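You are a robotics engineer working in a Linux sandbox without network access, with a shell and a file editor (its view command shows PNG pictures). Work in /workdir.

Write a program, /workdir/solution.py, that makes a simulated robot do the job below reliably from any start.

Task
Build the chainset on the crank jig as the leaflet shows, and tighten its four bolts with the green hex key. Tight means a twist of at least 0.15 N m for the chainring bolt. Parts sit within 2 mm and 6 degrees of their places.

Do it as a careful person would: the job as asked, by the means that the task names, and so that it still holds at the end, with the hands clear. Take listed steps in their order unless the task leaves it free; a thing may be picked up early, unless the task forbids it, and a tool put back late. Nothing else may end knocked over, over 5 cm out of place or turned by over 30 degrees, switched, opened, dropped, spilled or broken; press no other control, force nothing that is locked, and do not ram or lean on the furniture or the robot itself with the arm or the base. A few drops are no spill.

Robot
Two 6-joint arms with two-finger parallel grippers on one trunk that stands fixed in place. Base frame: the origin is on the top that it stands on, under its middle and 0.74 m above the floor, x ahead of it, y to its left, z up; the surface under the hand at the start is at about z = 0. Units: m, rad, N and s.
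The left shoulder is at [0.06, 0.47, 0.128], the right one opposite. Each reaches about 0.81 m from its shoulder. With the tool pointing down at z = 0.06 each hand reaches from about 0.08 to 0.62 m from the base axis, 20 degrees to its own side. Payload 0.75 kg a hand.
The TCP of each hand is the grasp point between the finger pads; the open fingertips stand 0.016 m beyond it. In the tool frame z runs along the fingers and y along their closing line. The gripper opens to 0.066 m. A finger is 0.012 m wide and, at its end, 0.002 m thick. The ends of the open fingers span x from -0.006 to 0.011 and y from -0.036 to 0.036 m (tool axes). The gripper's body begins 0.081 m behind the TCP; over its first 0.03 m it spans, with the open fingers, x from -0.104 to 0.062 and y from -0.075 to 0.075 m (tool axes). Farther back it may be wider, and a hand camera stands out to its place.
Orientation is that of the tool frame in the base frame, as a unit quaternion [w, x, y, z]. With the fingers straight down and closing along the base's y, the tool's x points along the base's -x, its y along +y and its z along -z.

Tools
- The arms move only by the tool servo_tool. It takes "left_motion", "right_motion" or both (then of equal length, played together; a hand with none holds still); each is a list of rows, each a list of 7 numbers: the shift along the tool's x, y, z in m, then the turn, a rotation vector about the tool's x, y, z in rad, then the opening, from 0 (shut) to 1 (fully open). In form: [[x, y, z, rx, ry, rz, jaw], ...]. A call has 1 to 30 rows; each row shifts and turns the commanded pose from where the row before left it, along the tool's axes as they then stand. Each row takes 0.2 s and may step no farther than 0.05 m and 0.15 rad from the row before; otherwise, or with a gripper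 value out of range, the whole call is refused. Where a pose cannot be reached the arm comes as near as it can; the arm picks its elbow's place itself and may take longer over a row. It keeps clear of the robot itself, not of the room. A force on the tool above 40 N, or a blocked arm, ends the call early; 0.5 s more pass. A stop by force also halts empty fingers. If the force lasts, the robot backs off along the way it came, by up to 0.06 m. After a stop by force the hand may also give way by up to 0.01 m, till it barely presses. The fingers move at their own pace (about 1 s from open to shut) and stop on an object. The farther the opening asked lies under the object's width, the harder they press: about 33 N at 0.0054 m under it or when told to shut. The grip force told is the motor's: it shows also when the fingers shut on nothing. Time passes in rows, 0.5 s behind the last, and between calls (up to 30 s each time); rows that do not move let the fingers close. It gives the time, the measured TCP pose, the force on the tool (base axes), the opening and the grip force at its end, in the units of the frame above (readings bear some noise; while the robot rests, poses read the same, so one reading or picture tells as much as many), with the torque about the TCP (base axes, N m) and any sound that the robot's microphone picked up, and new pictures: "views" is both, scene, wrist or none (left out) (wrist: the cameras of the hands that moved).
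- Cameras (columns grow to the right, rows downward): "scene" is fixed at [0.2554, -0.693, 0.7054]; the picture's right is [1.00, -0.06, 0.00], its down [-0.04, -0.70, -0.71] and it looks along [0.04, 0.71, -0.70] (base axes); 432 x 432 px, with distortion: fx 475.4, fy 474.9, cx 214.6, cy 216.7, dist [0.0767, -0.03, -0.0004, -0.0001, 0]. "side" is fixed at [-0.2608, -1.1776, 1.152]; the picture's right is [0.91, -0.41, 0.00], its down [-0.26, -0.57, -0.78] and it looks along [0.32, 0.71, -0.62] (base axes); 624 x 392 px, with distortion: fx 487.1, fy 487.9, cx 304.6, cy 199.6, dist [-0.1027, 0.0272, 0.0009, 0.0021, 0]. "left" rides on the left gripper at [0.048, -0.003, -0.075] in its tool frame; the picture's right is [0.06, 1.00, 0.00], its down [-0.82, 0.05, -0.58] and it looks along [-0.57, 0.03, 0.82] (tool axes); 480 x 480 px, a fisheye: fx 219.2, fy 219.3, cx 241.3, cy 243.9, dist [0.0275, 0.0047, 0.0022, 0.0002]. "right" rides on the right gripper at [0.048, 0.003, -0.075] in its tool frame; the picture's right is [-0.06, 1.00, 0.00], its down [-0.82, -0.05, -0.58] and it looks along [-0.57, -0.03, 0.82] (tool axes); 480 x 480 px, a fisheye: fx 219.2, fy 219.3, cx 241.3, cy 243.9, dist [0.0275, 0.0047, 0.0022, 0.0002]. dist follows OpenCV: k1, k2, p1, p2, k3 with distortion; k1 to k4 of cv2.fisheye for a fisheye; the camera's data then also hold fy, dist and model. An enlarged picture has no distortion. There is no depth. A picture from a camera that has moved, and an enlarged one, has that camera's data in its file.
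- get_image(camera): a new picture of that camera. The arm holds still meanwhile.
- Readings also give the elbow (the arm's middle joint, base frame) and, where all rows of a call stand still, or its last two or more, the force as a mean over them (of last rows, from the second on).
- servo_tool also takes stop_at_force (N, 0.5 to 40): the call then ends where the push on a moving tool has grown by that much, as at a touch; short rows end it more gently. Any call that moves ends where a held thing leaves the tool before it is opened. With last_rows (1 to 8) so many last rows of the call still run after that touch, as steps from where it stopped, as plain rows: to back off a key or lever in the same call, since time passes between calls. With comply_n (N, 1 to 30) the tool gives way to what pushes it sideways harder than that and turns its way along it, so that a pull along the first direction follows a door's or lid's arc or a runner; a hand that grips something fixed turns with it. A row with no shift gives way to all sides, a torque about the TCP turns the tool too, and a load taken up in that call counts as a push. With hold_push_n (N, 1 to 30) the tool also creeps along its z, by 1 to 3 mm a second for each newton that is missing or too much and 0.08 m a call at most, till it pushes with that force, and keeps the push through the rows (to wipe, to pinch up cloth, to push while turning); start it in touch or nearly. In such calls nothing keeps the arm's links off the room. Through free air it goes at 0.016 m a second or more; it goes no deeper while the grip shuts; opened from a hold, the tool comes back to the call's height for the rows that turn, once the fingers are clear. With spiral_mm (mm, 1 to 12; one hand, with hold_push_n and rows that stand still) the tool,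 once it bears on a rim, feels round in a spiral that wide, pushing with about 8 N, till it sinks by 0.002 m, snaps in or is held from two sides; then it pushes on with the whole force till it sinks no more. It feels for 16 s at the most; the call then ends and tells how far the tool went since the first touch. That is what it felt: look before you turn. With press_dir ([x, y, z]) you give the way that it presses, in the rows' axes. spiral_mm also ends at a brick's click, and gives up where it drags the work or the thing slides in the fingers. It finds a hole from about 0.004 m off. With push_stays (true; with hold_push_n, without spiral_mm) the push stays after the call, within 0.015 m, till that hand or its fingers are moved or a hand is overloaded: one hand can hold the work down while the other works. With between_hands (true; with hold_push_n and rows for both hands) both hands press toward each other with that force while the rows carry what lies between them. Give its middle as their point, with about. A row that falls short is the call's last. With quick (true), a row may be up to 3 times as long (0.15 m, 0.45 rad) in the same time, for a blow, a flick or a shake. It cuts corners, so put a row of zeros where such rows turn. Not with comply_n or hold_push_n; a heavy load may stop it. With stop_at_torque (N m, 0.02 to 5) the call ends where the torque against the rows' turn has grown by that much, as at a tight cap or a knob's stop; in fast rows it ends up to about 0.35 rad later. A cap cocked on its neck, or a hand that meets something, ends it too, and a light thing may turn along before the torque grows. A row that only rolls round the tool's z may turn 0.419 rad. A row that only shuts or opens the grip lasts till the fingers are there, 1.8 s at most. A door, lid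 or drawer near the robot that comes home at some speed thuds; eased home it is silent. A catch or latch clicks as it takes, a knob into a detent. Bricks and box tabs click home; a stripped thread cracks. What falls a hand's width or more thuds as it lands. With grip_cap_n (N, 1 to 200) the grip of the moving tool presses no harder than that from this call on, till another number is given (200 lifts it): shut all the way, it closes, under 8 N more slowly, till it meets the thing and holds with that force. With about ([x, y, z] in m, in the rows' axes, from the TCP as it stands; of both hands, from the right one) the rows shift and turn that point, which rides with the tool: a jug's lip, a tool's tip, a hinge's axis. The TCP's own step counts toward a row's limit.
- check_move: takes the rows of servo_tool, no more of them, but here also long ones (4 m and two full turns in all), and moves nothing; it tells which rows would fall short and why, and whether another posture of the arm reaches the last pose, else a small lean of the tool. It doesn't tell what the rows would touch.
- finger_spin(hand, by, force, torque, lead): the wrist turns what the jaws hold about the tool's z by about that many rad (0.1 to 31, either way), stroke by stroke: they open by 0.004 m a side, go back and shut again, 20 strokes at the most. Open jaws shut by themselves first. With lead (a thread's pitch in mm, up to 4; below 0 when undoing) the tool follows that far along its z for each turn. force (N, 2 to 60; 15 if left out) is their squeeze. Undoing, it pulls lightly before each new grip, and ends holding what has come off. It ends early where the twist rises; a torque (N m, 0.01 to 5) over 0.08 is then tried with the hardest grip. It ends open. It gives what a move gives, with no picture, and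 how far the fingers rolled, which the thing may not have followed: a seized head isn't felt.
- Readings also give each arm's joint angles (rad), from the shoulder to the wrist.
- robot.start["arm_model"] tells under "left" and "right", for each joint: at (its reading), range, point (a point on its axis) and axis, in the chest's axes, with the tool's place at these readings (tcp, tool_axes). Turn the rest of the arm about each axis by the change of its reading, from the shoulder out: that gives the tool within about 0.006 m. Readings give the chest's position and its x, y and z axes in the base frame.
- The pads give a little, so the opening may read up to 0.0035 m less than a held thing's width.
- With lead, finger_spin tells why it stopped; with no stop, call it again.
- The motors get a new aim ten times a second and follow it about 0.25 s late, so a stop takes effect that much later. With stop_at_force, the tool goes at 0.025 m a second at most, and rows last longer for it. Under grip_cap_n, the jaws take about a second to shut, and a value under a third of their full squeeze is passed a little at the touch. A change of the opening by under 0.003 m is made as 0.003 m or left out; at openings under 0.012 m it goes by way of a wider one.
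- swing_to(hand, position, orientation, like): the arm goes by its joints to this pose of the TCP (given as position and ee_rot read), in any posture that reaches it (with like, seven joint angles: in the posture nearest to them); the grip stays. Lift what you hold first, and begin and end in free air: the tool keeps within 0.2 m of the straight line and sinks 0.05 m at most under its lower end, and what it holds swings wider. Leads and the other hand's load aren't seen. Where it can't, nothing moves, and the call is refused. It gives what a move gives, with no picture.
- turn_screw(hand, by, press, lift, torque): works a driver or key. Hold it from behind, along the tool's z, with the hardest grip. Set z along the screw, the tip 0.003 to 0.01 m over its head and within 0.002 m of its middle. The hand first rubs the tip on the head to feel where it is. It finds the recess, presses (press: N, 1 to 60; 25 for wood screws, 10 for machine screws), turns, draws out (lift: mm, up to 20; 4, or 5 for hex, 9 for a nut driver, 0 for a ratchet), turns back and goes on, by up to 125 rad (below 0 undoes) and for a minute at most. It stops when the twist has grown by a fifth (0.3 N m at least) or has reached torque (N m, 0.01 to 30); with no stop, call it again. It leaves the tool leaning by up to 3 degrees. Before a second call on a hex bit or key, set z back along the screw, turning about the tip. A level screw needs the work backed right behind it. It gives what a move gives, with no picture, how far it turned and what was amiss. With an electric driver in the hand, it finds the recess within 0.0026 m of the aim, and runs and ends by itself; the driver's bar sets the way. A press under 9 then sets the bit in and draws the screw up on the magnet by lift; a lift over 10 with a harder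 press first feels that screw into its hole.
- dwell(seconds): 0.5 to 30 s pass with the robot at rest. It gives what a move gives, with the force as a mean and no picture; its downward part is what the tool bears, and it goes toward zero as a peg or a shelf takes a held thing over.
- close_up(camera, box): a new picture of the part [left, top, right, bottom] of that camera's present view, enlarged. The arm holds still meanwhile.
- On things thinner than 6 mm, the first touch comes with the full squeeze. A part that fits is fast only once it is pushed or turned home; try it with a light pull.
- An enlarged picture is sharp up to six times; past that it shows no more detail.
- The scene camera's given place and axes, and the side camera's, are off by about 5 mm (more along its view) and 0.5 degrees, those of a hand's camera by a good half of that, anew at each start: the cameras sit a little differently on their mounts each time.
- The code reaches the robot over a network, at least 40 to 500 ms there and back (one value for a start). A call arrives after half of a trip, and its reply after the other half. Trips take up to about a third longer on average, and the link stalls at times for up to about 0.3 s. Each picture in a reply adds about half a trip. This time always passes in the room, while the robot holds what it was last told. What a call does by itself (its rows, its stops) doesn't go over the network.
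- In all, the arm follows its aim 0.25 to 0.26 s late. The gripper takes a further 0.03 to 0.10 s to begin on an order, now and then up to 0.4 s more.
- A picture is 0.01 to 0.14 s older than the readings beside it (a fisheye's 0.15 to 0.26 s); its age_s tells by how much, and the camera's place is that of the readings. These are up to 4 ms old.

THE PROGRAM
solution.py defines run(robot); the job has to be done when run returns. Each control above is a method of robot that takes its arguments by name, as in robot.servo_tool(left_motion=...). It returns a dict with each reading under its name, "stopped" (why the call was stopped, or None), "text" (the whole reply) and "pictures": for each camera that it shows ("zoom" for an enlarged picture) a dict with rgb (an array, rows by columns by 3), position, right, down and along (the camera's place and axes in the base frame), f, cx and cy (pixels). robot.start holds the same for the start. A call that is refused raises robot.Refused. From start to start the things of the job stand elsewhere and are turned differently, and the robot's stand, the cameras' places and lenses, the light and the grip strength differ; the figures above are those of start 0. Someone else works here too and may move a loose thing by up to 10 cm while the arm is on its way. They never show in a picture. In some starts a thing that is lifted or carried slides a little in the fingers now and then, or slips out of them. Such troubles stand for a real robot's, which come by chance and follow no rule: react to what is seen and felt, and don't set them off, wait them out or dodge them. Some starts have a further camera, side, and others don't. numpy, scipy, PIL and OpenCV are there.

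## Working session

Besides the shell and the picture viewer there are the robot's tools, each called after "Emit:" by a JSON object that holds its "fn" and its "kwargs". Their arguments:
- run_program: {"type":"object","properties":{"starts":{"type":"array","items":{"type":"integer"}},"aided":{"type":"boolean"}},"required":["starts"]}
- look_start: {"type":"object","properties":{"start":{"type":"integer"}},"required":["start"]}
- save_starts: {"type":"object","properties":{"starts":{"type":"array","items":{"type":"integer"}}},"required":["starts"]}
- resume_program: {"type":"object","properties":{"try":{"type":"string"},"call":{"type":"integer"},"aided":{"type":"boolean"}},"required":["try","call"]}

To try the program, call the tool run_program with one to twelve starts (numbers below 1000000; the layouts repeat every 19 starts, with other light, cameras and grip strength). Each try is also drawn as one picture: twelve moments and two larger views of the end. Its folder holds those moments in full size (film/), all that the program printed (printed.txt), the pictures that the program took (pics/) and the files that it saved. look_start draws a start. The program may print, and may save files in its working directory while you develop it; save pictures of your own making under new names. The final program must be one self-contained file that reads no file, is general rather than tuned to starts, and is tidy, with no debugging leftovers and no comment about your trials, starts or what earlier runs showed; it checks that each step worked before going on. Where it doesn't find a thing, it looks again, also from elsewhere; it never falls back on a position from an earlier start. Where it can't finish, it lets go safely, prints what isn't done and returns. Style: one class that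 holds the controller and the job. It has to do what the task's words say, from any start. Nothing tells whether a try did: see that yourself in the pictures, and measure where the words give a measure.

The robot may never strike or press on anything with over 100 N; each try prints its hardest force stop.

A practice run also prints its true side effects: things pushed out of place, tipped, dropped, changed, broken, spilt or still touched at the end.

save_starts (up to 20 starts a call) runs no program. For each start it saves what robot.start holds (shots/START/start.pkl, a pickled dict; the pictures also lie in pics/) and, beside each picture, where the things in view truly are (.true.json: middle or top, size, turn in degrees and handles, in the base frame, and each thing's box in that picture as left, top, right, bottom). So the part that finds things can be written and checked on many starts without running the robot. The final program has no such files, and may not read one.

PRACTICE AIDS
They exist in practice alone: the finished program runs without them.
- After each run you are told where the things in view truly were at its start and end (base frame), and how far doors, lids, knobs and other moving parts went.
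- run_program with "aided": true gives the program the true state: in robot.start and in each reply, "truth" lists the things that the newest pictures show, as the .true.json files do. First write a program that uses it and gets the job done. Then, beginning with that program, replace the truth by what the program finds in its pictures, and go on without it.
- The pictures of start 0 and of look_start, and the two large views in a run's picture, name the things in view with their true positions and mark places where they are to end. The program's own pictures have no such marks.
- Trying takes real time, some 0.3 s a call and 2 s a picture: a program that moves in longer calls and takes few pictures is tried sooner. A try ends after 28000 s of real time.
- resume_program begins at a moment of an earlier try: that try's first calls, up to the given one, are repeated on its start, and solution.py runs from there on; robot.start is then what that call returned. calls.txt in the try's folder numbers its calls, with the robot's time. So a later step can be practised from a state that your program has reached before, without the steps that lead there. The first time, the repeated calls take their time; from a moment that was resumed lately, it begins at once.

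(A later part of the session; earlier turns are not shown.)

Emit:
{"fn": "run_program", "kwargs": {"starts": [14,10,4,3], "aided": true}}

```text
start 14: the program ran to its end; ended at 236 s after 1370 calls; force stops 0; side effects: none; picture: runs/030_start14/film.png
truly, at the start (base frame, m): crank arm middle [0.456, 0.016, 0.037], turned -89.0 degrees; chain guard middle [0.422, 0.277, 0.028], turned -89.0 degrees; big chainring middle [0.435, -0.213, 0.026], turned -89.0 degrees; small chainring middle [0.257, 0.234, 0.026], turned -89.0 degrees; chainring spacer middle [0.298, -0.185, 0.023], turned -89.0 degrees; chainring spacer middle [0.298, -0.221, 0.023], turned -89.0 degrees; chainring spacer middle [0.299, -0.257, 0.023], turned -89.0 degrees; chainring spacer middle [0.299, -0.293, 0.023], turned -89.0 degrees; chainring bolt middle [0.327, 0.126, 0.018], turned -157.0 degrees; chainring bolt middle [0.156, -0.384, 0.006], turned 70.0 degrees; chainring bolt middle [0.354, 0.003, 0.018], turned -148.0 degrees; chainring bolt middle [0.336, -0.199, 0.018], turned 105.0 degrees; chainset board middle [0.356, 0.011, 0.024], turned -89.0 degrees; crank jig middle [0.282, -0.03, 0.032], turned -89.0 degrees; hex key middle [0.352, -0.334, 0.064], turned 1.0 degrees; chainset leaflet middle [0.642, 0.006, 0.133], turned -89.0 degrees
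truly, at the end (base frame, m): crank arm middle [0.456, 0.016, 0.037], turned -89.0 degrees; chain guard middle [0.422, 0.277, 0.028], turned -89.0 degrees; big chainring middle [0.435, -0.213, 0.026], turned -89.0 degrees; small chainring middle [0.257, 0.234, 0.026], turned -89.0 degrees; chainring spacer middle [0.298, -0.185, 0.023], turned -89.0 degrees; chainring spacer middle [0.298, -0.221, 0.023], turned -89.0 degrees; chainring spacer middle [0.299, -0.257, 0.023], turned -89.0 degrees; chainring spacer middle [0.299, -0.293, 0.023], turned -89.0 degrees; chainring bolt middle [0.327, 0.126, 0.018], turned -157.0 degrees; chainring bolt middle [0.156, -0.384, 0.006], turned 70.0 degrees; chainring bolt middle [0.354, 0.003, 0.018], turned -148.0 degrees; chainring bolt middle [0.336, -0.199, 0.018], turned 105.0 degrees; hex key middle [0.352, -0.334, 0.064], turned 1.0 degrees; crank jig middle [0.282, -0.03, 0.032], turned -89.0 degrees; chainset board middle [0.356, 0.011, 0.024], turned -89.0 degrees; chainset leaflet middle [0.642, 0.006, 0.133], turned -89.0 degrees
real 236 cpu 2 mishaps 0

start 10: the program ran to its end; ended at 180 s after 1370 calls; force stops 0; side effects: none; picture: runs/030_start10/film.png
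truly, at the start (base frame, m): crank arm middle [0.401, 0.035, 0.037], turned -93.0 degrees; chain guard middle [0.386, 0.298, 0.028], turned -93.0 degrees; big chainring middle [0.364, -0.192, 0.026], turned -93.0 degrees; small chainring middle [0.218, 0.267, 0.026], turned -93.0 degrees; chainring spacer middle [0.228, -0.154, 0.023], turned -93.0 degrees; chainring spacer middle [0.226, -0.19, 0.023], turned -93.0 degrees; chainring spacer middle [0.224, -0.226, 0.023], turned -93.0 degrees; chainring spacer middle [0.222, -0.262, 0.023], turned -93.0 degrees; chainring bolt middle [0.114, -0.337, 0.007], turned 72.0 degrees; chainring bolt middle [0.043, -0.32, 0.006], turned -129.0 degrees; chainring bolt middle [0.297, -0.085, 0.018], turned 102.0 degrees; chainring bolt middle [0.298, -0.048, 0.018], turned 131.0 degrees; hex key middle [0.272, -0.307, 0.064], turned -3.0 degrees; crank jig middle [0.224, 0.001, 0.032], turned -93.0 degrees; chainset board middle [0.301, 0.037, 0.024], turned -93.0 degrees; chainset leaflet middle [0.58, -0.017, 0.133], turned -94.0 degrees
truly, at the end (base frame, m): crank arm middle [0.401, 0.035, 0.037], turned -93.0 degrees; chain guard middle [0.386, 0.298, 0.028], turned -93.0 degrees; big chainring middle [0.364, -0.192, 0.026], turned -93.0 degrees; small chainring middle [0.218, 0.267, 0.026], turned -93.0 degrees; chainring spacer middle [0.228, -0.154, 0.023], turned -93.0 degrees; chainring spacer middle [0.226, -0.19, 0.023], turned -93.0 degrees; chainring spacer middle [0.224, -0.226, 0.023], turned -93.0 degrees; chainring spacer middle [0.222, -0.262, 0.023], turned -93.0 degrees; chainring bolt middle [0.114, -0.337, 0.007], turned 72.0 degrees; chainring bolt middle [0.043, -0.32, 0.006], turned -129.0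 degrees; chainring bolt middle [0.297, -0.085, 0.018], turned 102.0 degrees; chainring bolt middle [0.298, -0.048, 0.018], turned 131.0 degrees; hex key middle [0.272, -0.307, 0.064], turned -3.0 degrees; crank jig middle [0.224, 0.001, 0.032], turned -93.0 degrees; chainset board middle [0.301, 0.037, 0.024], turned -93.0 degrees; chainset leaflet middle [0.58, -0.017, 0.133], turned -94.0 degrees
real 210 cpu 3 mishaps 0

start 4: the program ran to its end; ended at 532 s after 1370 calls; force stops 0; side effects: none; picture: runs/030_start4/film.png
truly, at the start (base frame, m): crank arm middle [0.454, -0.022, 0.037], turned -95.0 degrees; chain guard middle [0.445, 0.241, 0.028], turned -95.0 degrees; big chainring middle [0.411, -0.248, 0.026], turned -95.0 degrees; small chainring middle [0.276, 0.214, 0.026], turned -95.0 degrees; chainring spacer middle [0.276, -0.207, 0.023], turned -95.0 degrees; chainring spacer middle [0.274, -0.243, 0.023], turned -95.0 degrees; chainring spacer middle [0.271, -0.279, 0.023], turned -95.0 degrees; chainring spacer middle [0.268, -0.315, 0.023], turned -95.0 degrees; chainring bolt middle [0.183, -0.237, 0.018], turned 174.0 degrees; chainring bolt middle [0.276, -0.401, 0.007], turned -52.0 degrees; chainring bolt middle [0.234, -0.325, 0.018], turned 87.0 degrees; chainring bolt middle [0.323, -0.402, 0.007], turned 63.0 degrees; hex key middle [0.316, -0.361, 0.064], turned -5.0 degrees; crank jig middle [0.276, -0.052, 0.032], turned -95.0 degrees; chainset board middle [0.354, -0.018, 0.024], turned -95.0 degrees; chainset leaflet middle [0.636, -0.034, 0.133], turned -93.0 degrees
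truly, at the end (base frame, m): crank arm middle [0.454, -0.022, 0.037], turned -95.0 degrees; chain guard middle [0.445, 0.241, 0.028], turned -95.0 degrees; big chainring middle [0.411, -0.248, 0.026], turned -95.0 degrees; small chainring middle [0.276, 0.214, 0.026], turned -95.0 degrees; chainring spacer middle [0.276, -0.207, 0.023], turned -95.0 degrees; chainring spacer middle [0.274, -0.243, 0.023], turned -95.0 degrees; chainring spacer middle [0.271, -0.279, 0.023], turned -95.0 degrees; chainring spacer middle [0.268, -0.315, 0.023], turned -95.0 degrees; chainring bolt middle [0.183, -0.237, 0.018], turned 174.0 degrees; chainring bolt middle [0.276, -0.401, 0.007], turned -52.0 degrees; chainring bolt middle [0.234, -0.325, 0.018], turned 87.0 degrees; chainring bolt middle [0.323, -0.402, 0.007], turned 63.0 degrees; hex key middle [0.316, -0.361, 0.064], turned -5.0 degrees; crank jig middle [0.276, -0.052, 0.032], turned -95.0 degrees; chainset board middle [0.354, -0.018, 0.024], turned -95.0 degrees; chainset leaflet middle [0.636, -0.034, 0.133], turned -93.0 degrees
real 369 cpu 3 mishaps 0

start 3: the program ran to its end; ended at 340 s after 1370 calls; force stops 0; side effects: none; picture: runs/030_start3/film.png
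truly, at the start (base frame, m): crank arm middle [0.377, 0.013, 0.037], turned -83.0 degrees; chain guard middle [0.316, 0.269, 0.028], turned -83.0 degrees; big chainring middle [0.379, -0.217, 0.026], turned -83.0 degrees; small chainring middle [0.156, 0.209, 0.026], turned -83.0 degrees; chainring spacer middle [0.24, -0.204, 0.023], turned -83.0 degrees; chainring spacer middle [0.244, -0.239, 0.023], turned -83.0 degrees; chainring spacer middle [0.248, -0.275, 0.023], turned -83.0 degrees; chainring spacer middle [0.252, -0.311, 0.023], turned -83.0 degrees; chainring bolt middle [0.392, -0.329, 0.018], turned 52.0 degrees; chainring bolt middle [0.14, -0.081, 0.018], turned 15.0 degrees; chainring bolt middle [0.211, -0.228, 0.018], turned 75.0 degrees; chainring bolt middle [0.206, -0.358, 0.018], turned 132.0 degrees; chainset board middle [0.278, -0.003, 0.024], turned -83.0 degrees; hex key middle [0.309, -0.346, 0.064], turned 7.0 degrees; chainset leaflet middle [0.56, -0.005, 0.133], turned -84.0 degrees; crank jig middle [0.208, -0.051, 0.032], turned -83.0 degrees
truly, at the end (base frame, m): crank arm middle [0.377, 0.013, 0.037], turned -83.0 degrees; chain guard middle [0.316, 0.269, 0.028], turned -83.0 degrees; big chainring middle [0.379, -0.217, 0.026], turned -83.0 degrees; small chainring middle [0.156, 0.209, 0.026], turned -83.0 degrees; chainring spacer middle [0.24, -0.204, 0.023], turned -83.0 degrees; chainring spacer middle [0.244, -0.239, 0.023], turned -83.0 degrees; chainring spacer middle [0.248, -0.275, 0.023], turned -83.0 degrees; chainring spacer middle [0.252, -0.311, 0.023], turned -83.0 degrees; chainring bolt middle [0.392, -0.329, 0.018], turned 52.0 degrees; chainring bolt middle [0.14, -0.081, 0.018], turned 15.0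 degrees; chainring bolt middle [0.211, -0.228, 0.018], turned 75.0 degrees; chainring bolt middle [0.206, -0.358, 0.018], turned 132.0 degrees; hex key middle [0.309, -0.346, 0.064], turned 7.0 degrees; crank jig middle [0.208, -0.051, 0.032], turned -83.0 degrees; chainset board middle [0.278, -0.003, 0.024], turned -83.0 degrees; chainset leaflet middle [0.56, -0.005, 0.133], turned -84.0 degrees
real 287 cpu 3 mishaps 0
```

```bash
cd /workdir && wc -l src/* && cat build.sh
```

```text
   210 src/a_geom.py
   169 src/b_parts.py
   272 src/c_vision.py
   239 src/d_arm.py
   123 src/e_core.py
   248 src/f_look.py
   211 src/g_move.py
   263 src/h_handle.py
   156 src/i_bolts.py
    81 src/j_job.py
     2 src/z_run.py
  1974 total
#!/bin/sh
# usage: build.sh exp.py  (dev build) | build.sh (final build)
cd /workdir
if [ -n "$1" ]; then cat src/[a-y]_*.py tools/log.py "$1" > solution.py; else cat src/*.py > solution.py; fi
python3 -c "import ast;ast.parse(open('/workdir/solution.py').read())"
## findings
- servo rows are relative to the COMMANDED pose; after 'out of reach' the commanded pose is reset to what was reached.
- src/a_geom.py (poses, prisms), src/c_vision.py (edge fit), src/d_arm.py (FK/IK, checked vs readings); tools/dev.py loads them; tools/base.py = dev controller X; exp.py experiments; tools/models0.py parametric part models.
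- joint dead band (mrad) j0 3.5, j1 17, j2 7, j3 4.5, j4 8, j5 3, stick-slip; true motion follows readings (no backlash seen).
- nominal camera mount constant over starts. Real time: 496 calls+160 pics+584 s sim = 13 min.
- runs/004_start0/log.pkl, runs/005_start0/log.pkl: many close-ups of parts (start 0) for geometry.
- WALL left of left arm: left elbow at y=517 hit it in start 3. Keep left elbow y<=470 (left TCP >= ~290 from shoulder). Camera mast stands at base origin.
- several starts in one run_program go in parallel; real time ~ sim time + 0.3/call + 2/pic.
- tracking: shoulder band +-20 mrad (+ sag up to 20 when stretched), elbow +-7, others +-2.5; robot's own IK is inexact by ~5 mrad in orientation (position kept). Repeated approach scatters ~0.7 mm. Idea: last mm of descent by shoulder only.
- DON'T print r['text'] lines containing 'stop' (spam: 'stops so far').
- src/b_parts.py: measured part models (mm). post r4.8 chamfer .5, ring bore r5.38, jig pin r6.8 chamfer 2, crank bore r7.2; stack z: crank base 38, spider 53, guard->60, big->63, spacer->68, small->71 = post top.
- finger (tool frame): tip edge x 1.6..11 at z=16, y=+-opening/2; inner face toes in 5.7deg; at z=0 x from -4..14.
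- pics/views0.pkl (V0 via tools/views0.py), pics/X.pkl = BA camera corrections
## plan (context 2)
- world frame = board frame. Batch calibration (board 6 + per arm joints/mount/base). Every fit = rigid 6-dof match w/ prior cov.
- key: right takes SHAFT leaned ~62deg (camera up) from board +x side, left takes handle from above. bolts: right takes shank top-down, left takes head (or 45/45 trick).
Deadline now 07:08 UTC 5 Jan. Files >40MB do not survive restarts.
```

```bash
cd /workdir && cat src/a_geom.py src/b_parts.py
```

```text
import functools
import itertools
from types import SimpleNamespace as Record

import cv2
import numpy as np
from scipy.linalg import block_diag
from scipy.spatial import ConvexHull
from scipy.spatial.distance import cdist
from scipy.spatial.transform import Rotation

# Lengths are in millimetres and angles in radians; a pose is a 4 x 4 matrix.
DEG = np.pi / 180
EX, EY, EZ = np.eye(3)


# ---------------------------------------------------------------- poses

def frame(shift=(0, 0, 0), turn=(0, 0, 0)):
    pose = np.eye(4)
    pose[:3, :3] = cv2.Rodrigues(np.array(turn, float))[0]
    pose[:3, 3] = shift
    return pose


def at(x=0.0, y=0.0, z=0.0, yaw=0.0):
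    return frame((x, y, z), (0, 0, yaw))


def about(point, yaw):
    """A turn about the z axis through a point."""
    return at(*point, yaw) @ frame(np.negative(point))


def nudge(six):
    return frame(six[:3], six[3:])


def six_of(pose):
    return np.r_[pose[:3, 3], Rotation.from_matrix(pose[:3, :3]).as_rotvec()]


def inv(pose):
    back = np.eye(4)
    back[:3, :3] = pose[:3, :3].T
    back[:3, 3] = -pose[:3, :3].T @ pose[:3, 3]
    return back


def apply(pose, points):
    return np.asarray(points) @ pose[:3, :3].T + pose[:3, 3]


def norm(v, axis=-1):
    return np.linalg.norm(v, axis=axis)


def unit(v):
    return v / (norm(v)[..., None] + 1e-12)


def wrap(angle, period=2 * np.pi):
    return (angle + period / 2) % period - period / 2


def apart(a, b, lever):
    """How far two poses differ, their turn counting as it moves the end of a lever."""
    return norm(six_of(inv(a) @ b) * np.repeat([1, lever], 3))


def bearing(vector):
    return np.arctan2(vector[1], vector[0])


def polar(radius, angle):
    return np.stack([radius * np.cos(angle), radius * np.sin(angle)], -1)


# ---------------------------------------------------------------- shapes

def circle(radius, centre=(0, 0), hole=False, corners=48):
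    outline = polar(radius, np.linspace(0, 2 * np.pi, corners, endpoint=False)) + centre
    return outline[::-1] if hole else outline


def oblong(x0, x1, y0, y1):
    return np.array([[x0, y0], [x1, y0], [x1, y1], [x0, y1]], float)


def rounded(x0, x1, y0, y1, radius):
    corners = oblong(x0 + radius, x1 - radius, y0 + radius, y1 - radius)
    return np.vstack([c + polar(radius, (k - 2 + np.linspace(0, 1, 7)) * np.pi / 2) for k, c in enumerate(corners)])


def mirrored(half):
    """An outline that is alike on both sides of the x axis, from its upper corners."""
    return np.vstack([np.multiply(half, (1, -1)), half[::-1]])


def turned(outline, angle):
    return np.asarray(outline, float) @ at(yaw=angle)[:2, :2].T


def prism(outlines, z0, z1, edges='top foot side', pitch=1.5, fillet=0.0, weight=1.0):
    """A solid between two heights; holes run clockwise. `edges` names those that pictures show."""
    corners = np.vstack(outlines)
    low, high = corners.min(0) - 0.5, corners.max(0) + 0.5
    cell = max(0.05, (high - low).max() / 1200)
    mask = np.zeros(np.ceil((high - low) / cell).astype(int)[::-1] + 1, np.uint8)
    cv2.fillPoly(mask, [np.round((o - low) / cell * 16).astype(np.int32) for o in outlines], 1, shift=4)
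    return Record(outlines=outlines, low=np.r_[low, z0], high=np.r_[high, z1], cell=cell, mask=mask,
                  edges=edges.split(), pitch=pitch, fillet=fillet, weight=weight)


def inside(solid, points):
    cells = np.rint((points[..., :2] - solid.low[:2]) / solid.cell).astype(int)
    rows, cols = solid.mask.shape
    hit = solid.mask[np.clip(cells[..., 1], 0, rows - 1), np.clip(cells[..., 0], 0, cols - 1)] > 0
    return hit & (points[..., 2] >= solid.low[2]) & (points[..., 2] <= solid.high[2])


def shape(solids, hulls=(), streaks=()):
    """A part made of prisms, and of convex hulls that only hide things; light glints along z at its `streaks`.

    A sample of its level edges holds: point, tangent, a probe just outside, weight,
    which way its flat face looks (+1 or -1), the wall's height, and the fillet.
    """
    rows = [np.zeros((0, 13))]
    for solid in solids:
        wall = solid.high[2] - solid.low[2] if {'top', 'foot'} <= set(solid.edges) else 1e9
        for outline in solid.outlines:
            steps = np.roll(outline, -1, 0) - outline
            run = np.r_[0, np.cumsum(norm(steps))]
            count = max(16, int(run[-1] / solid.pitch))
            along = (np.arange(count) + 0.5) * run[-1] / count
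            k = np.searchsorted(run, along) - 1
            tangent = np.c_[unit(steps[k]), np.zeros(count)]
            flat = np.c_[outline[k], np.zeros(count)] + tangent * (along - run[k])[:, None]
            outward = np.cross(tangent, EZ) * max(0.2, 1.5 * solid.cell)
            for name, z, up in (('top', solid.high[2], 1), ('foot', solid.low[2], -1)):
                if name in solid.edges:
                    points = flat + z * EZ
                    buried = np.any([inside(other, points + outward - 0.1 * up * EZ) for other in solids], 0)
                    traits = np.tile([solid.weight, up, wall, solid.fillet], (count, 1))
                    rows.append(np.c_[points, tangent, points + outward + 0.15 * EZ, traits][~buried])
    return Record(solids=solids, samples=np.vstack(rows), hulls=[ConvexHull(h).equations for h in hulls],
                  streaks=np.reshape(streaks, (-1, 3)))


def wires(segments, pitch=1.0):
    """A part that is only straight edges."""
    rows = []
    for a, b in np.array(segments, float):
        count = int(norm(b - a) / pitch)
        points = a + (b - a) * ((np.arange(count) + 0.5) / count)[:, None]
        rows.append(np.c_[points, np.tile(unit(b - a), (count, 1)), points, np.tile([1, 0, 1e9, 0], (count, 1))])
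    return Record(solids=[], samples=np.vstack(rows), hulls=[])


def edge_samples(part, eye, focal):
    """The edges that the part shows toward `eye`: point, tangent, probe and weight."""
    samples = part.samples[:, :10].copy()
    up, wall, fillet = part.samples[:, 10:].T
    outward, sight = np.cross(samples[:, 3:6], EZ), eye - samples[:, :3]
    frontal, overhead = np.sum(outward * sight, 1), up * sight[:, 2]
    contour = frontal * overhead < 0
    tangential = unit(np.c_[np.abs(overhead), np.abs(frontal)]) - 1
    samples[:, :3] += fillet[:, None] * (tangential[:, :1] * outward + (tangential[:, 1] * up)[:, None] * EZ)
    breadth = wall * (np.abs(frontal) + 1e-6) * focal / np.sum(sight ** 2, 1)
    narrow = (frontal > 0) & (breadth < 3.5)
    samples[narrow, 2] -= (up * wall)[narrow] / 2
    samples[narrow, 9] /= 1 + 0.5 * breadth[narrow] ** 2
    samples[(frontal > 0) & ~narrow, 9] *= 0.6
    rows = [samples[contour | (~narrow & (fillet < 0.6))]]
    for solid in part.solids:
        if 'side' not in solid.edges:
            continue
        low, high = solid.low[2] + solid.fillet, solid.high[2] - solid.fillet
        count = max(2, int((high - low) / solid.pitch))
        heights = low + (np.arange(count) + 0.5) / count * (high - low)
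        for outline in solid.outlines:
            steps = unit(np.roll(outline, -1, 0) - outline)
            normals = np.c_[steps[:, 1], -steps[:, 0]]
            facing = np.sum(normals * (eye[:2] - outline), 1) > 0
            for k in np.flatnonzero(facing != np.roll(facing, 1)):
                points = np.c_[np.tile(outline[k], (count, 1)), heights]
                offset = np.r_[unit(normals[k] + normals[k - 1]), 0] * max(0.25, 2 * solid.cell)
                rows.append(np.c_[points, np.tile(EZ, (count, 1)), points + offset, np.full(count, solid.weight)])
    return np.vstack(rows)


def blocked(part, eye, points):
    """Which points the part hides from `eye`; all in the part's frame."""
    rays = points - eye
    rays[np.abs(rays) < 1e-9] = 1e-9
    hidden = np.zeros(len(points), bool)
    for solid in part.solids:
        a, b = (solid.low - eye) / rays, (solid.high - eye) / rays
        enter, leave = np.maximum(np.minimum(a, b).max(1), 0), np.minimum(np.maximum(a, b).min(1), 1)
        k = np.flatnonzero((enter < leave) & ~hidden)
        if len(k):
            t = enter[k, None] + (leave - enter)[k, None] * np.linspace(0.01, 0.99, 14)
            hidden[k] = inside(solid, eye + t[..., None] * rays[k, None]).any(1)
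    for planes in part.hulls:
        rate = rays @ planes[:, :3].T + 1e-12
        t = -(planes[:, :3] @ eye + planes[:, 3]) / rate
        hidden |= np.where(rate < 0, t, 0).max(1) < np.where(rate > 0, t, 1).min(1).clip(max=1)
    return hidden


# ---------------------------------------------------------------- the kit

POST_ANGLES = np.array([45, 135, 225, 315]) * DEG
POSTS = polar(38.0, POST_ANGLES)
CRANK_LENGTH, POST_TOP, SPIDER_TOP = 165.0, 33.0, 16.0
BOARD_TOP, BORE = 12.0, 5.3
BOLT_HEAD, BOLT_SHANK, BOLT_RADIUS = 8.0, 10.0, 6.5
KEY_LENGTH, KEY_HANDLE = 103.0, 19.0
RIMS = {'guard': (61.8, 81.0), 'big': (59.0, 74.7), 'small': (45.5, 58.6)}
LARGE, ROUND = ('crank', *RIMS), ('spacer', 'bolt')
RIM_SPOTS = {'guard': (-20, 0, 20), 'big': (-20, 0, 20), 'small': (-90 / 7, 0, 90 / 7)}

# Places on the board: x runs along it from the guard's end, y toward the leaflet.
JIG_HUB = at(-35, -75, 38)
STANDS = {'crank': at(-75, 100, 20), 'guard': at(-265, 70, 24), 'big': at(225, 75, 24), 'small': at(-225, -96, 24)}
PEGS = [at(195 + 36 * k, -62, 20) for k in range(4)]
KEY_STAND = at(345, -10, 12)
KEY_BLOCK_TOP = 46.8
RACK = np.array([249, -125, 24])
# Heights over the crank's foot; a bolt stands at its own before it is turned, and at BOLT_HOME when it is down.
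STACK = {'guard': 16.0, 'big': 23.0, 'spacer': 26.0, 'small': 31.0, 'bolt': 31.0}
BOLT_HOME, PITCH = 24.2, 1.25


def board_shape():
    rack = [oblong(181.3, 316.7, -136.7, -113.3)] + [circle(4.1, (195 + 36 * k, -125), True) for k in range(4)]
    solids = [prism([oblong(-369.4, 369.4, -159.4, 159.4)], 0, BOARD_TOP, pitch=5, fillet=1.0),
              prism(rack, BOARD_TOP, 23.8),
              prism([oblong(-15.9, 15.9, -15.9, 15.9) + KEY_STAND[:2, 3]], BOARD_TOP, KEY_BLOCK_TOP),
              prism([oblong(-74.85, 154.85, -119.85, -30.15)], BOARD_TOP, 25.5, 'top foot', 3, fillet=0.7)]
    for name, offset, half in (('small', 24.35, 51), ('guard', 34.05, 71), ('big', 31.4, 65.7)):
        solids += [prism([oblong(-half, half, y - 2.8, y + 2.8) + STANDS[name][:2, 3]], BOARD_TOP, 23.6, pitch=3,
                         weight=0.5) for y in (-offset, offset)]
    solids += [prism([oblong(x - 4.5, x + 4.5, -24.8, 24.8) + STANDS['crank'][:2, 3]], BOARD_TOP, 19.8, pitch=3,
                     weight=0.5) for x in (40.1, 135.1)]
    for peg in PEGS:
        solids += [prism([circle(7.18, peg[:2, 3])], BOARD_TOP, 20, weight=0.5),
                   prism([circle(3.62, peg[:2, 3])], 20, 22.7, 'top side', weight=0.3)]
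    for x, shoulder in ((0, 14.7), (CRANK_LENGTH, 11.75)):
        centre = JIG_HUB[:2, 3] + (x, 0)
        solids += [prism([circle(shoulder, centre)], 25.5, 37.9), prism([circle(6.85, centre)], 37.9, 49.6, pitch=1),
                   prism([circle(4.83, centre)], 49.6, 52, 'top', 1)]
    return shape(solids)


def crank_shape():
    pedal = (CRANK_LENGTH, 0)
    solids = [prism([circle(16.6), circle(7.13, hole=True)], 0, 21.1),
              prism([circle(16.6), circle(8.13, hole=True)], 21.1, 21.8, 'top', 1),
              prism([circle(13.3, pedal), circle(7.13, pedal, True)], 0, 12.9),
              prism([mirrored([(12, 12.26), (155, 7.64)])], 1, 11, 'top foot', 3, weight=0.6),
              prism([mirrored([(12, 10.9), (155, 6.3)])], 11, 12, 'top', 3, weight=0.6)]
    for angle, post in zip(POST_ANGLES, POSTS):
        solids += [prism([turned(mirrored([(10, 10.3), (42.6, 8.05), (45.8, 4.9)]), angle)], 8.1, 15.3, 'top foot',
                         weight=0.4),
                   prism([turned(mirrored([(10, 9.4), (42.6, 7.15), (44.9, 4.9)]), angle)], 15.3, SPIDER_TOP, 'top',
                         weight=0.4),
                   prism([circle(4.98, post)], SPIDER_TOP, POST_TOP - 0.5, 'foot side', 1),
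                   prism([circle(4.4, post), circle(3.4, post, True)], POST_TOP - 0.5, POST_TOP, 'top', 0.5)]
    return shape(solids)


def ring_shape(rim, inner, boss=0.0):
    solids = [prism([rim, circle(inner, hole=True, corners=120)], 0, 3, 'top foot', 2)]
    lug = mirrored([(29.5, 4.9), (33.1, 9.5), (inner + 2, 9.5)])
    for angle, post in zip(POST_ANGLES, POSTS):
        solids.append(prism([turned(lug, angle), circle(BORE, post, True)], 0, 3, 'top foot', 0.8))
        if boss:
            solids.append(prism([circle(7.85, post), circle(BORE, post, True)], 3, 3 + boss, 'top', 0.8))
    return shape(solids)


def bolt_shape():
    top = BOLT_SHANK + BOLT_HEAD
    return shape([prism([circle(2.75)], 0, 1.3, 'foot', 0.5, weight=0.7),
                  prism([circle(3.9)], 1.3, BOLT_SHANK, 'foot side', 0.5, fillet=0.6, weight=0.3),
                  prism([circle(BOLT_RADIUS)], BOLT_SHANK, top - 4, 'foot side', 0.5),
                  prism([circle(BOLT_RADIUS), circle(4.5, hole=True)], top - 4, top, 'top side', 0.5, fillet=0.65),
                  prism([circle(5.2), circle(3.65, hole=True)], top - 4, top, 'top', 0.5)],
                 streaks=[(*spot, z) for spot in circle(BOLT_RADIUS, corners=120) for z in np.arange(11, 17.5, 0.8)])


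def toothed(count, root, tip):
    along = np.array([0, 0.17, 0.27, 0.43, 0.57, 0.73, 0.83])
    rise = np.array([0, 0.13, 0.37, 1, 1, 0.37, 0.13])
    angles = (np.arange(count)[:, None] + along).ravel() * 2 * np.pi / count
    return polar(np.tile(root + rise * (tip - root), count), angles)


SHAPES = {
    'board': board_shape(),
    'crank': crank_shape(),
    'guard': ring_shape(circle(80.96, corners=120), 61.7, boss=4),
    'big': ring_shape(toothed(36, 68.88, 75.05), 58.95),
    'small': ring_shape(toothed(28, 52.8, 58.85), 45.5),
    'spacer': shape([prism([circle(8.25), circle(BORE, hole=True)], 0.3, 4.5, 'foot side', 0.7, weight=0.4),
                     prism([circle(8.15), circle(5.8, hole=True)], 4.5, 5, 'top', 0.7)]),
    'bolt': bolt_shape(),
    'key': shape([prism([circle(3.44, corners=6)], 0, 6, 'foot side', 0.25, fillet=0.2),
                  prism([circle(3.44, corners=6)], 6, KEY_LENGTH - KEY_HANDLE, 'side'),
                  prism([rounded(-7.9, 7.9, -34.8, 34.8, 4.5)], KEY_LENGTH - KEY_HANDLE, KEY_LENGTH, fillet=4.5)]),
    'mast': shape([prism([circle(60)], 0, 75, ''), prism([circle(38)], 75, 600, '')]),
    'foot': shape([prism([circle(radius)], 0, top, '') for radius, top in ((105, 25), (75, 80), (55, 170))]),
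}
MIDDLES = {'crank': (50, 0, 6), **dict.fromkeys(RIMS, (0, 0, 1.5)), 'spacer': (0, 0, 2.5), 'bolt': (0, 0, 11),
           'key': (0, 0, 60)}
# How each part can rest on a level surface, and the yaws (in degrees) that tell its looks apart.
RESTS = {'crank': [(at(-50), range(0, 360, 4))],
         **dict.fromkeys(RIMS, [(at(), range(0, 90, 5))]),
         'spacer': [(frame((0, 0, 8.25 * np.sin(tilt * DEG)), EY * tilt * DEG), range(0, 360, 15 if tilt else 360))
                    for tilt in (0, 30, 60, 90)],
         'bolt': [(frame((-11, 0, BOLT_RADIUS), EY * np.pi / 2), range(0, 360, 10)),
                  (frame((-10.4, 0, 2.8), EY * 71 * DEG), range(0, 360, 10)), (frame(18 * EZ, EX * np.pi), [0])],
         'key': [(frame((-60, 0, 3.2), EY * 87 * DEG), range(0, 360, 4))]}


def kind_of(name):
    return name.rstrip('0123456789')


def seats_of(kind, post=None):
    """The poses, alike by the part's symmetry, in which it belongs, each with a cost."""
    if kind not in STACK:
        return [(JIG_HUB if kind == 'crank' else KEY_STAND, 0)]
    if post is None:
        return [(JIG_HUB @ at(z=STACK[kind], yaw=k * np.pi / 2), 0.3 * bool(k)) for k in range(4)]
    return [(JIG_HUB @ at(*POSTS[post], STACK[kind], yaw * DEG), 0) for yaw in range(0, 360, 10)]


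def holds(kind, pose):
    """Where a part at this pose can be pinched: point, closing direction, width, depths of the tips, and cost."""
    if kind in ROUND:
        upright = abs(pose[2, 2]) > 0.93
        ways = [polar(1, a * DEG) for a in range(0, 180, 15)] if upright else [np.cross(EZ, pose[:3, 2])]
        if kind == 'spacer':
            return [(apply(pose, MIDDLES[kind]), way, 16.5, (3.3, 2.3), 0) for way in ways]
        if upright:
            return [(apply(pose, (0, 0, BOLT_SHANK + 4)), way, 13, (5, 3.5), 0) for way in ways]
        across = [(apply(pose, (0, 0, BOLT_SHANK + up)), apply(at(yaw=skew * DEG), ways[0]), 13, (5, 3.5), cost)
                  for up, skew, cost in ((4, 0, 0), (0.5, 0, 1.2), (4, 24, 2.5), (4, -24, 2.5))]
        return across + [(apply(pose, (0, 0, 9)) + aside * unit(ways[0]), pose[:3, 2], 18, (4, 2), 1.5 + abs(aside) / 4)
                         for aside in (0, 2.5, -2.5)]
    if kind == 'crank':
        found = [((x, 0, 6), EY, 22.5, (8, 5.5), abs(x - 56) / 30) for x in (56, 70, 85)]
    else:
        inner, outer = RIMS[kind]
        found = [((*polar((inner + outer) / 2, a * DEG), 1.5), (*polar(1, a * DEG), 0), outer - inner, (4, 2), 0.6)
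                 for a in np.ravel(np.arange(0, 360, 90)[:, None] + RIM_SPOTS[kind])]
        if kind != 'small':
            found += [((*polar(45, a), 1.5), (*polar(1, a + np.pi / 2), 0), 19, (4, 2), 0) for a in POST_ANGLES]
    return [(apply(pose, point), pose[:3, :3] @ closing, *rest) for point, closing, *rest in found]


def grip_of(kind, pose, tool):
    """A part's pose in the tool's frame once the fingers have squared it up.

    A round part is taken as turned with its x axis away from the wrist.
    """
    grip = inv(tool) @ pose
    if kind == 'spacer' and grip[2, 2] > 0:
        grip = grip @ frame(5 * EZ, EX * np.pi)
    if kind == 'bolt' and abs(grip[1, 2]) < 0.7:
        head = apply(grip, (0, 0, BOLT_SHANK + 4))
        grip = frame(head, np.cross(grip[:3, 2], unit(grip[:3, 2] * (1, 0, 1)))) @ frame(-head) @ grip
    if kind in ROUND:
        grip = grip @ at(yaw=bearing(inv(grip)[:2, :3] @ (0.1, 0, 1)))
    return grip
```

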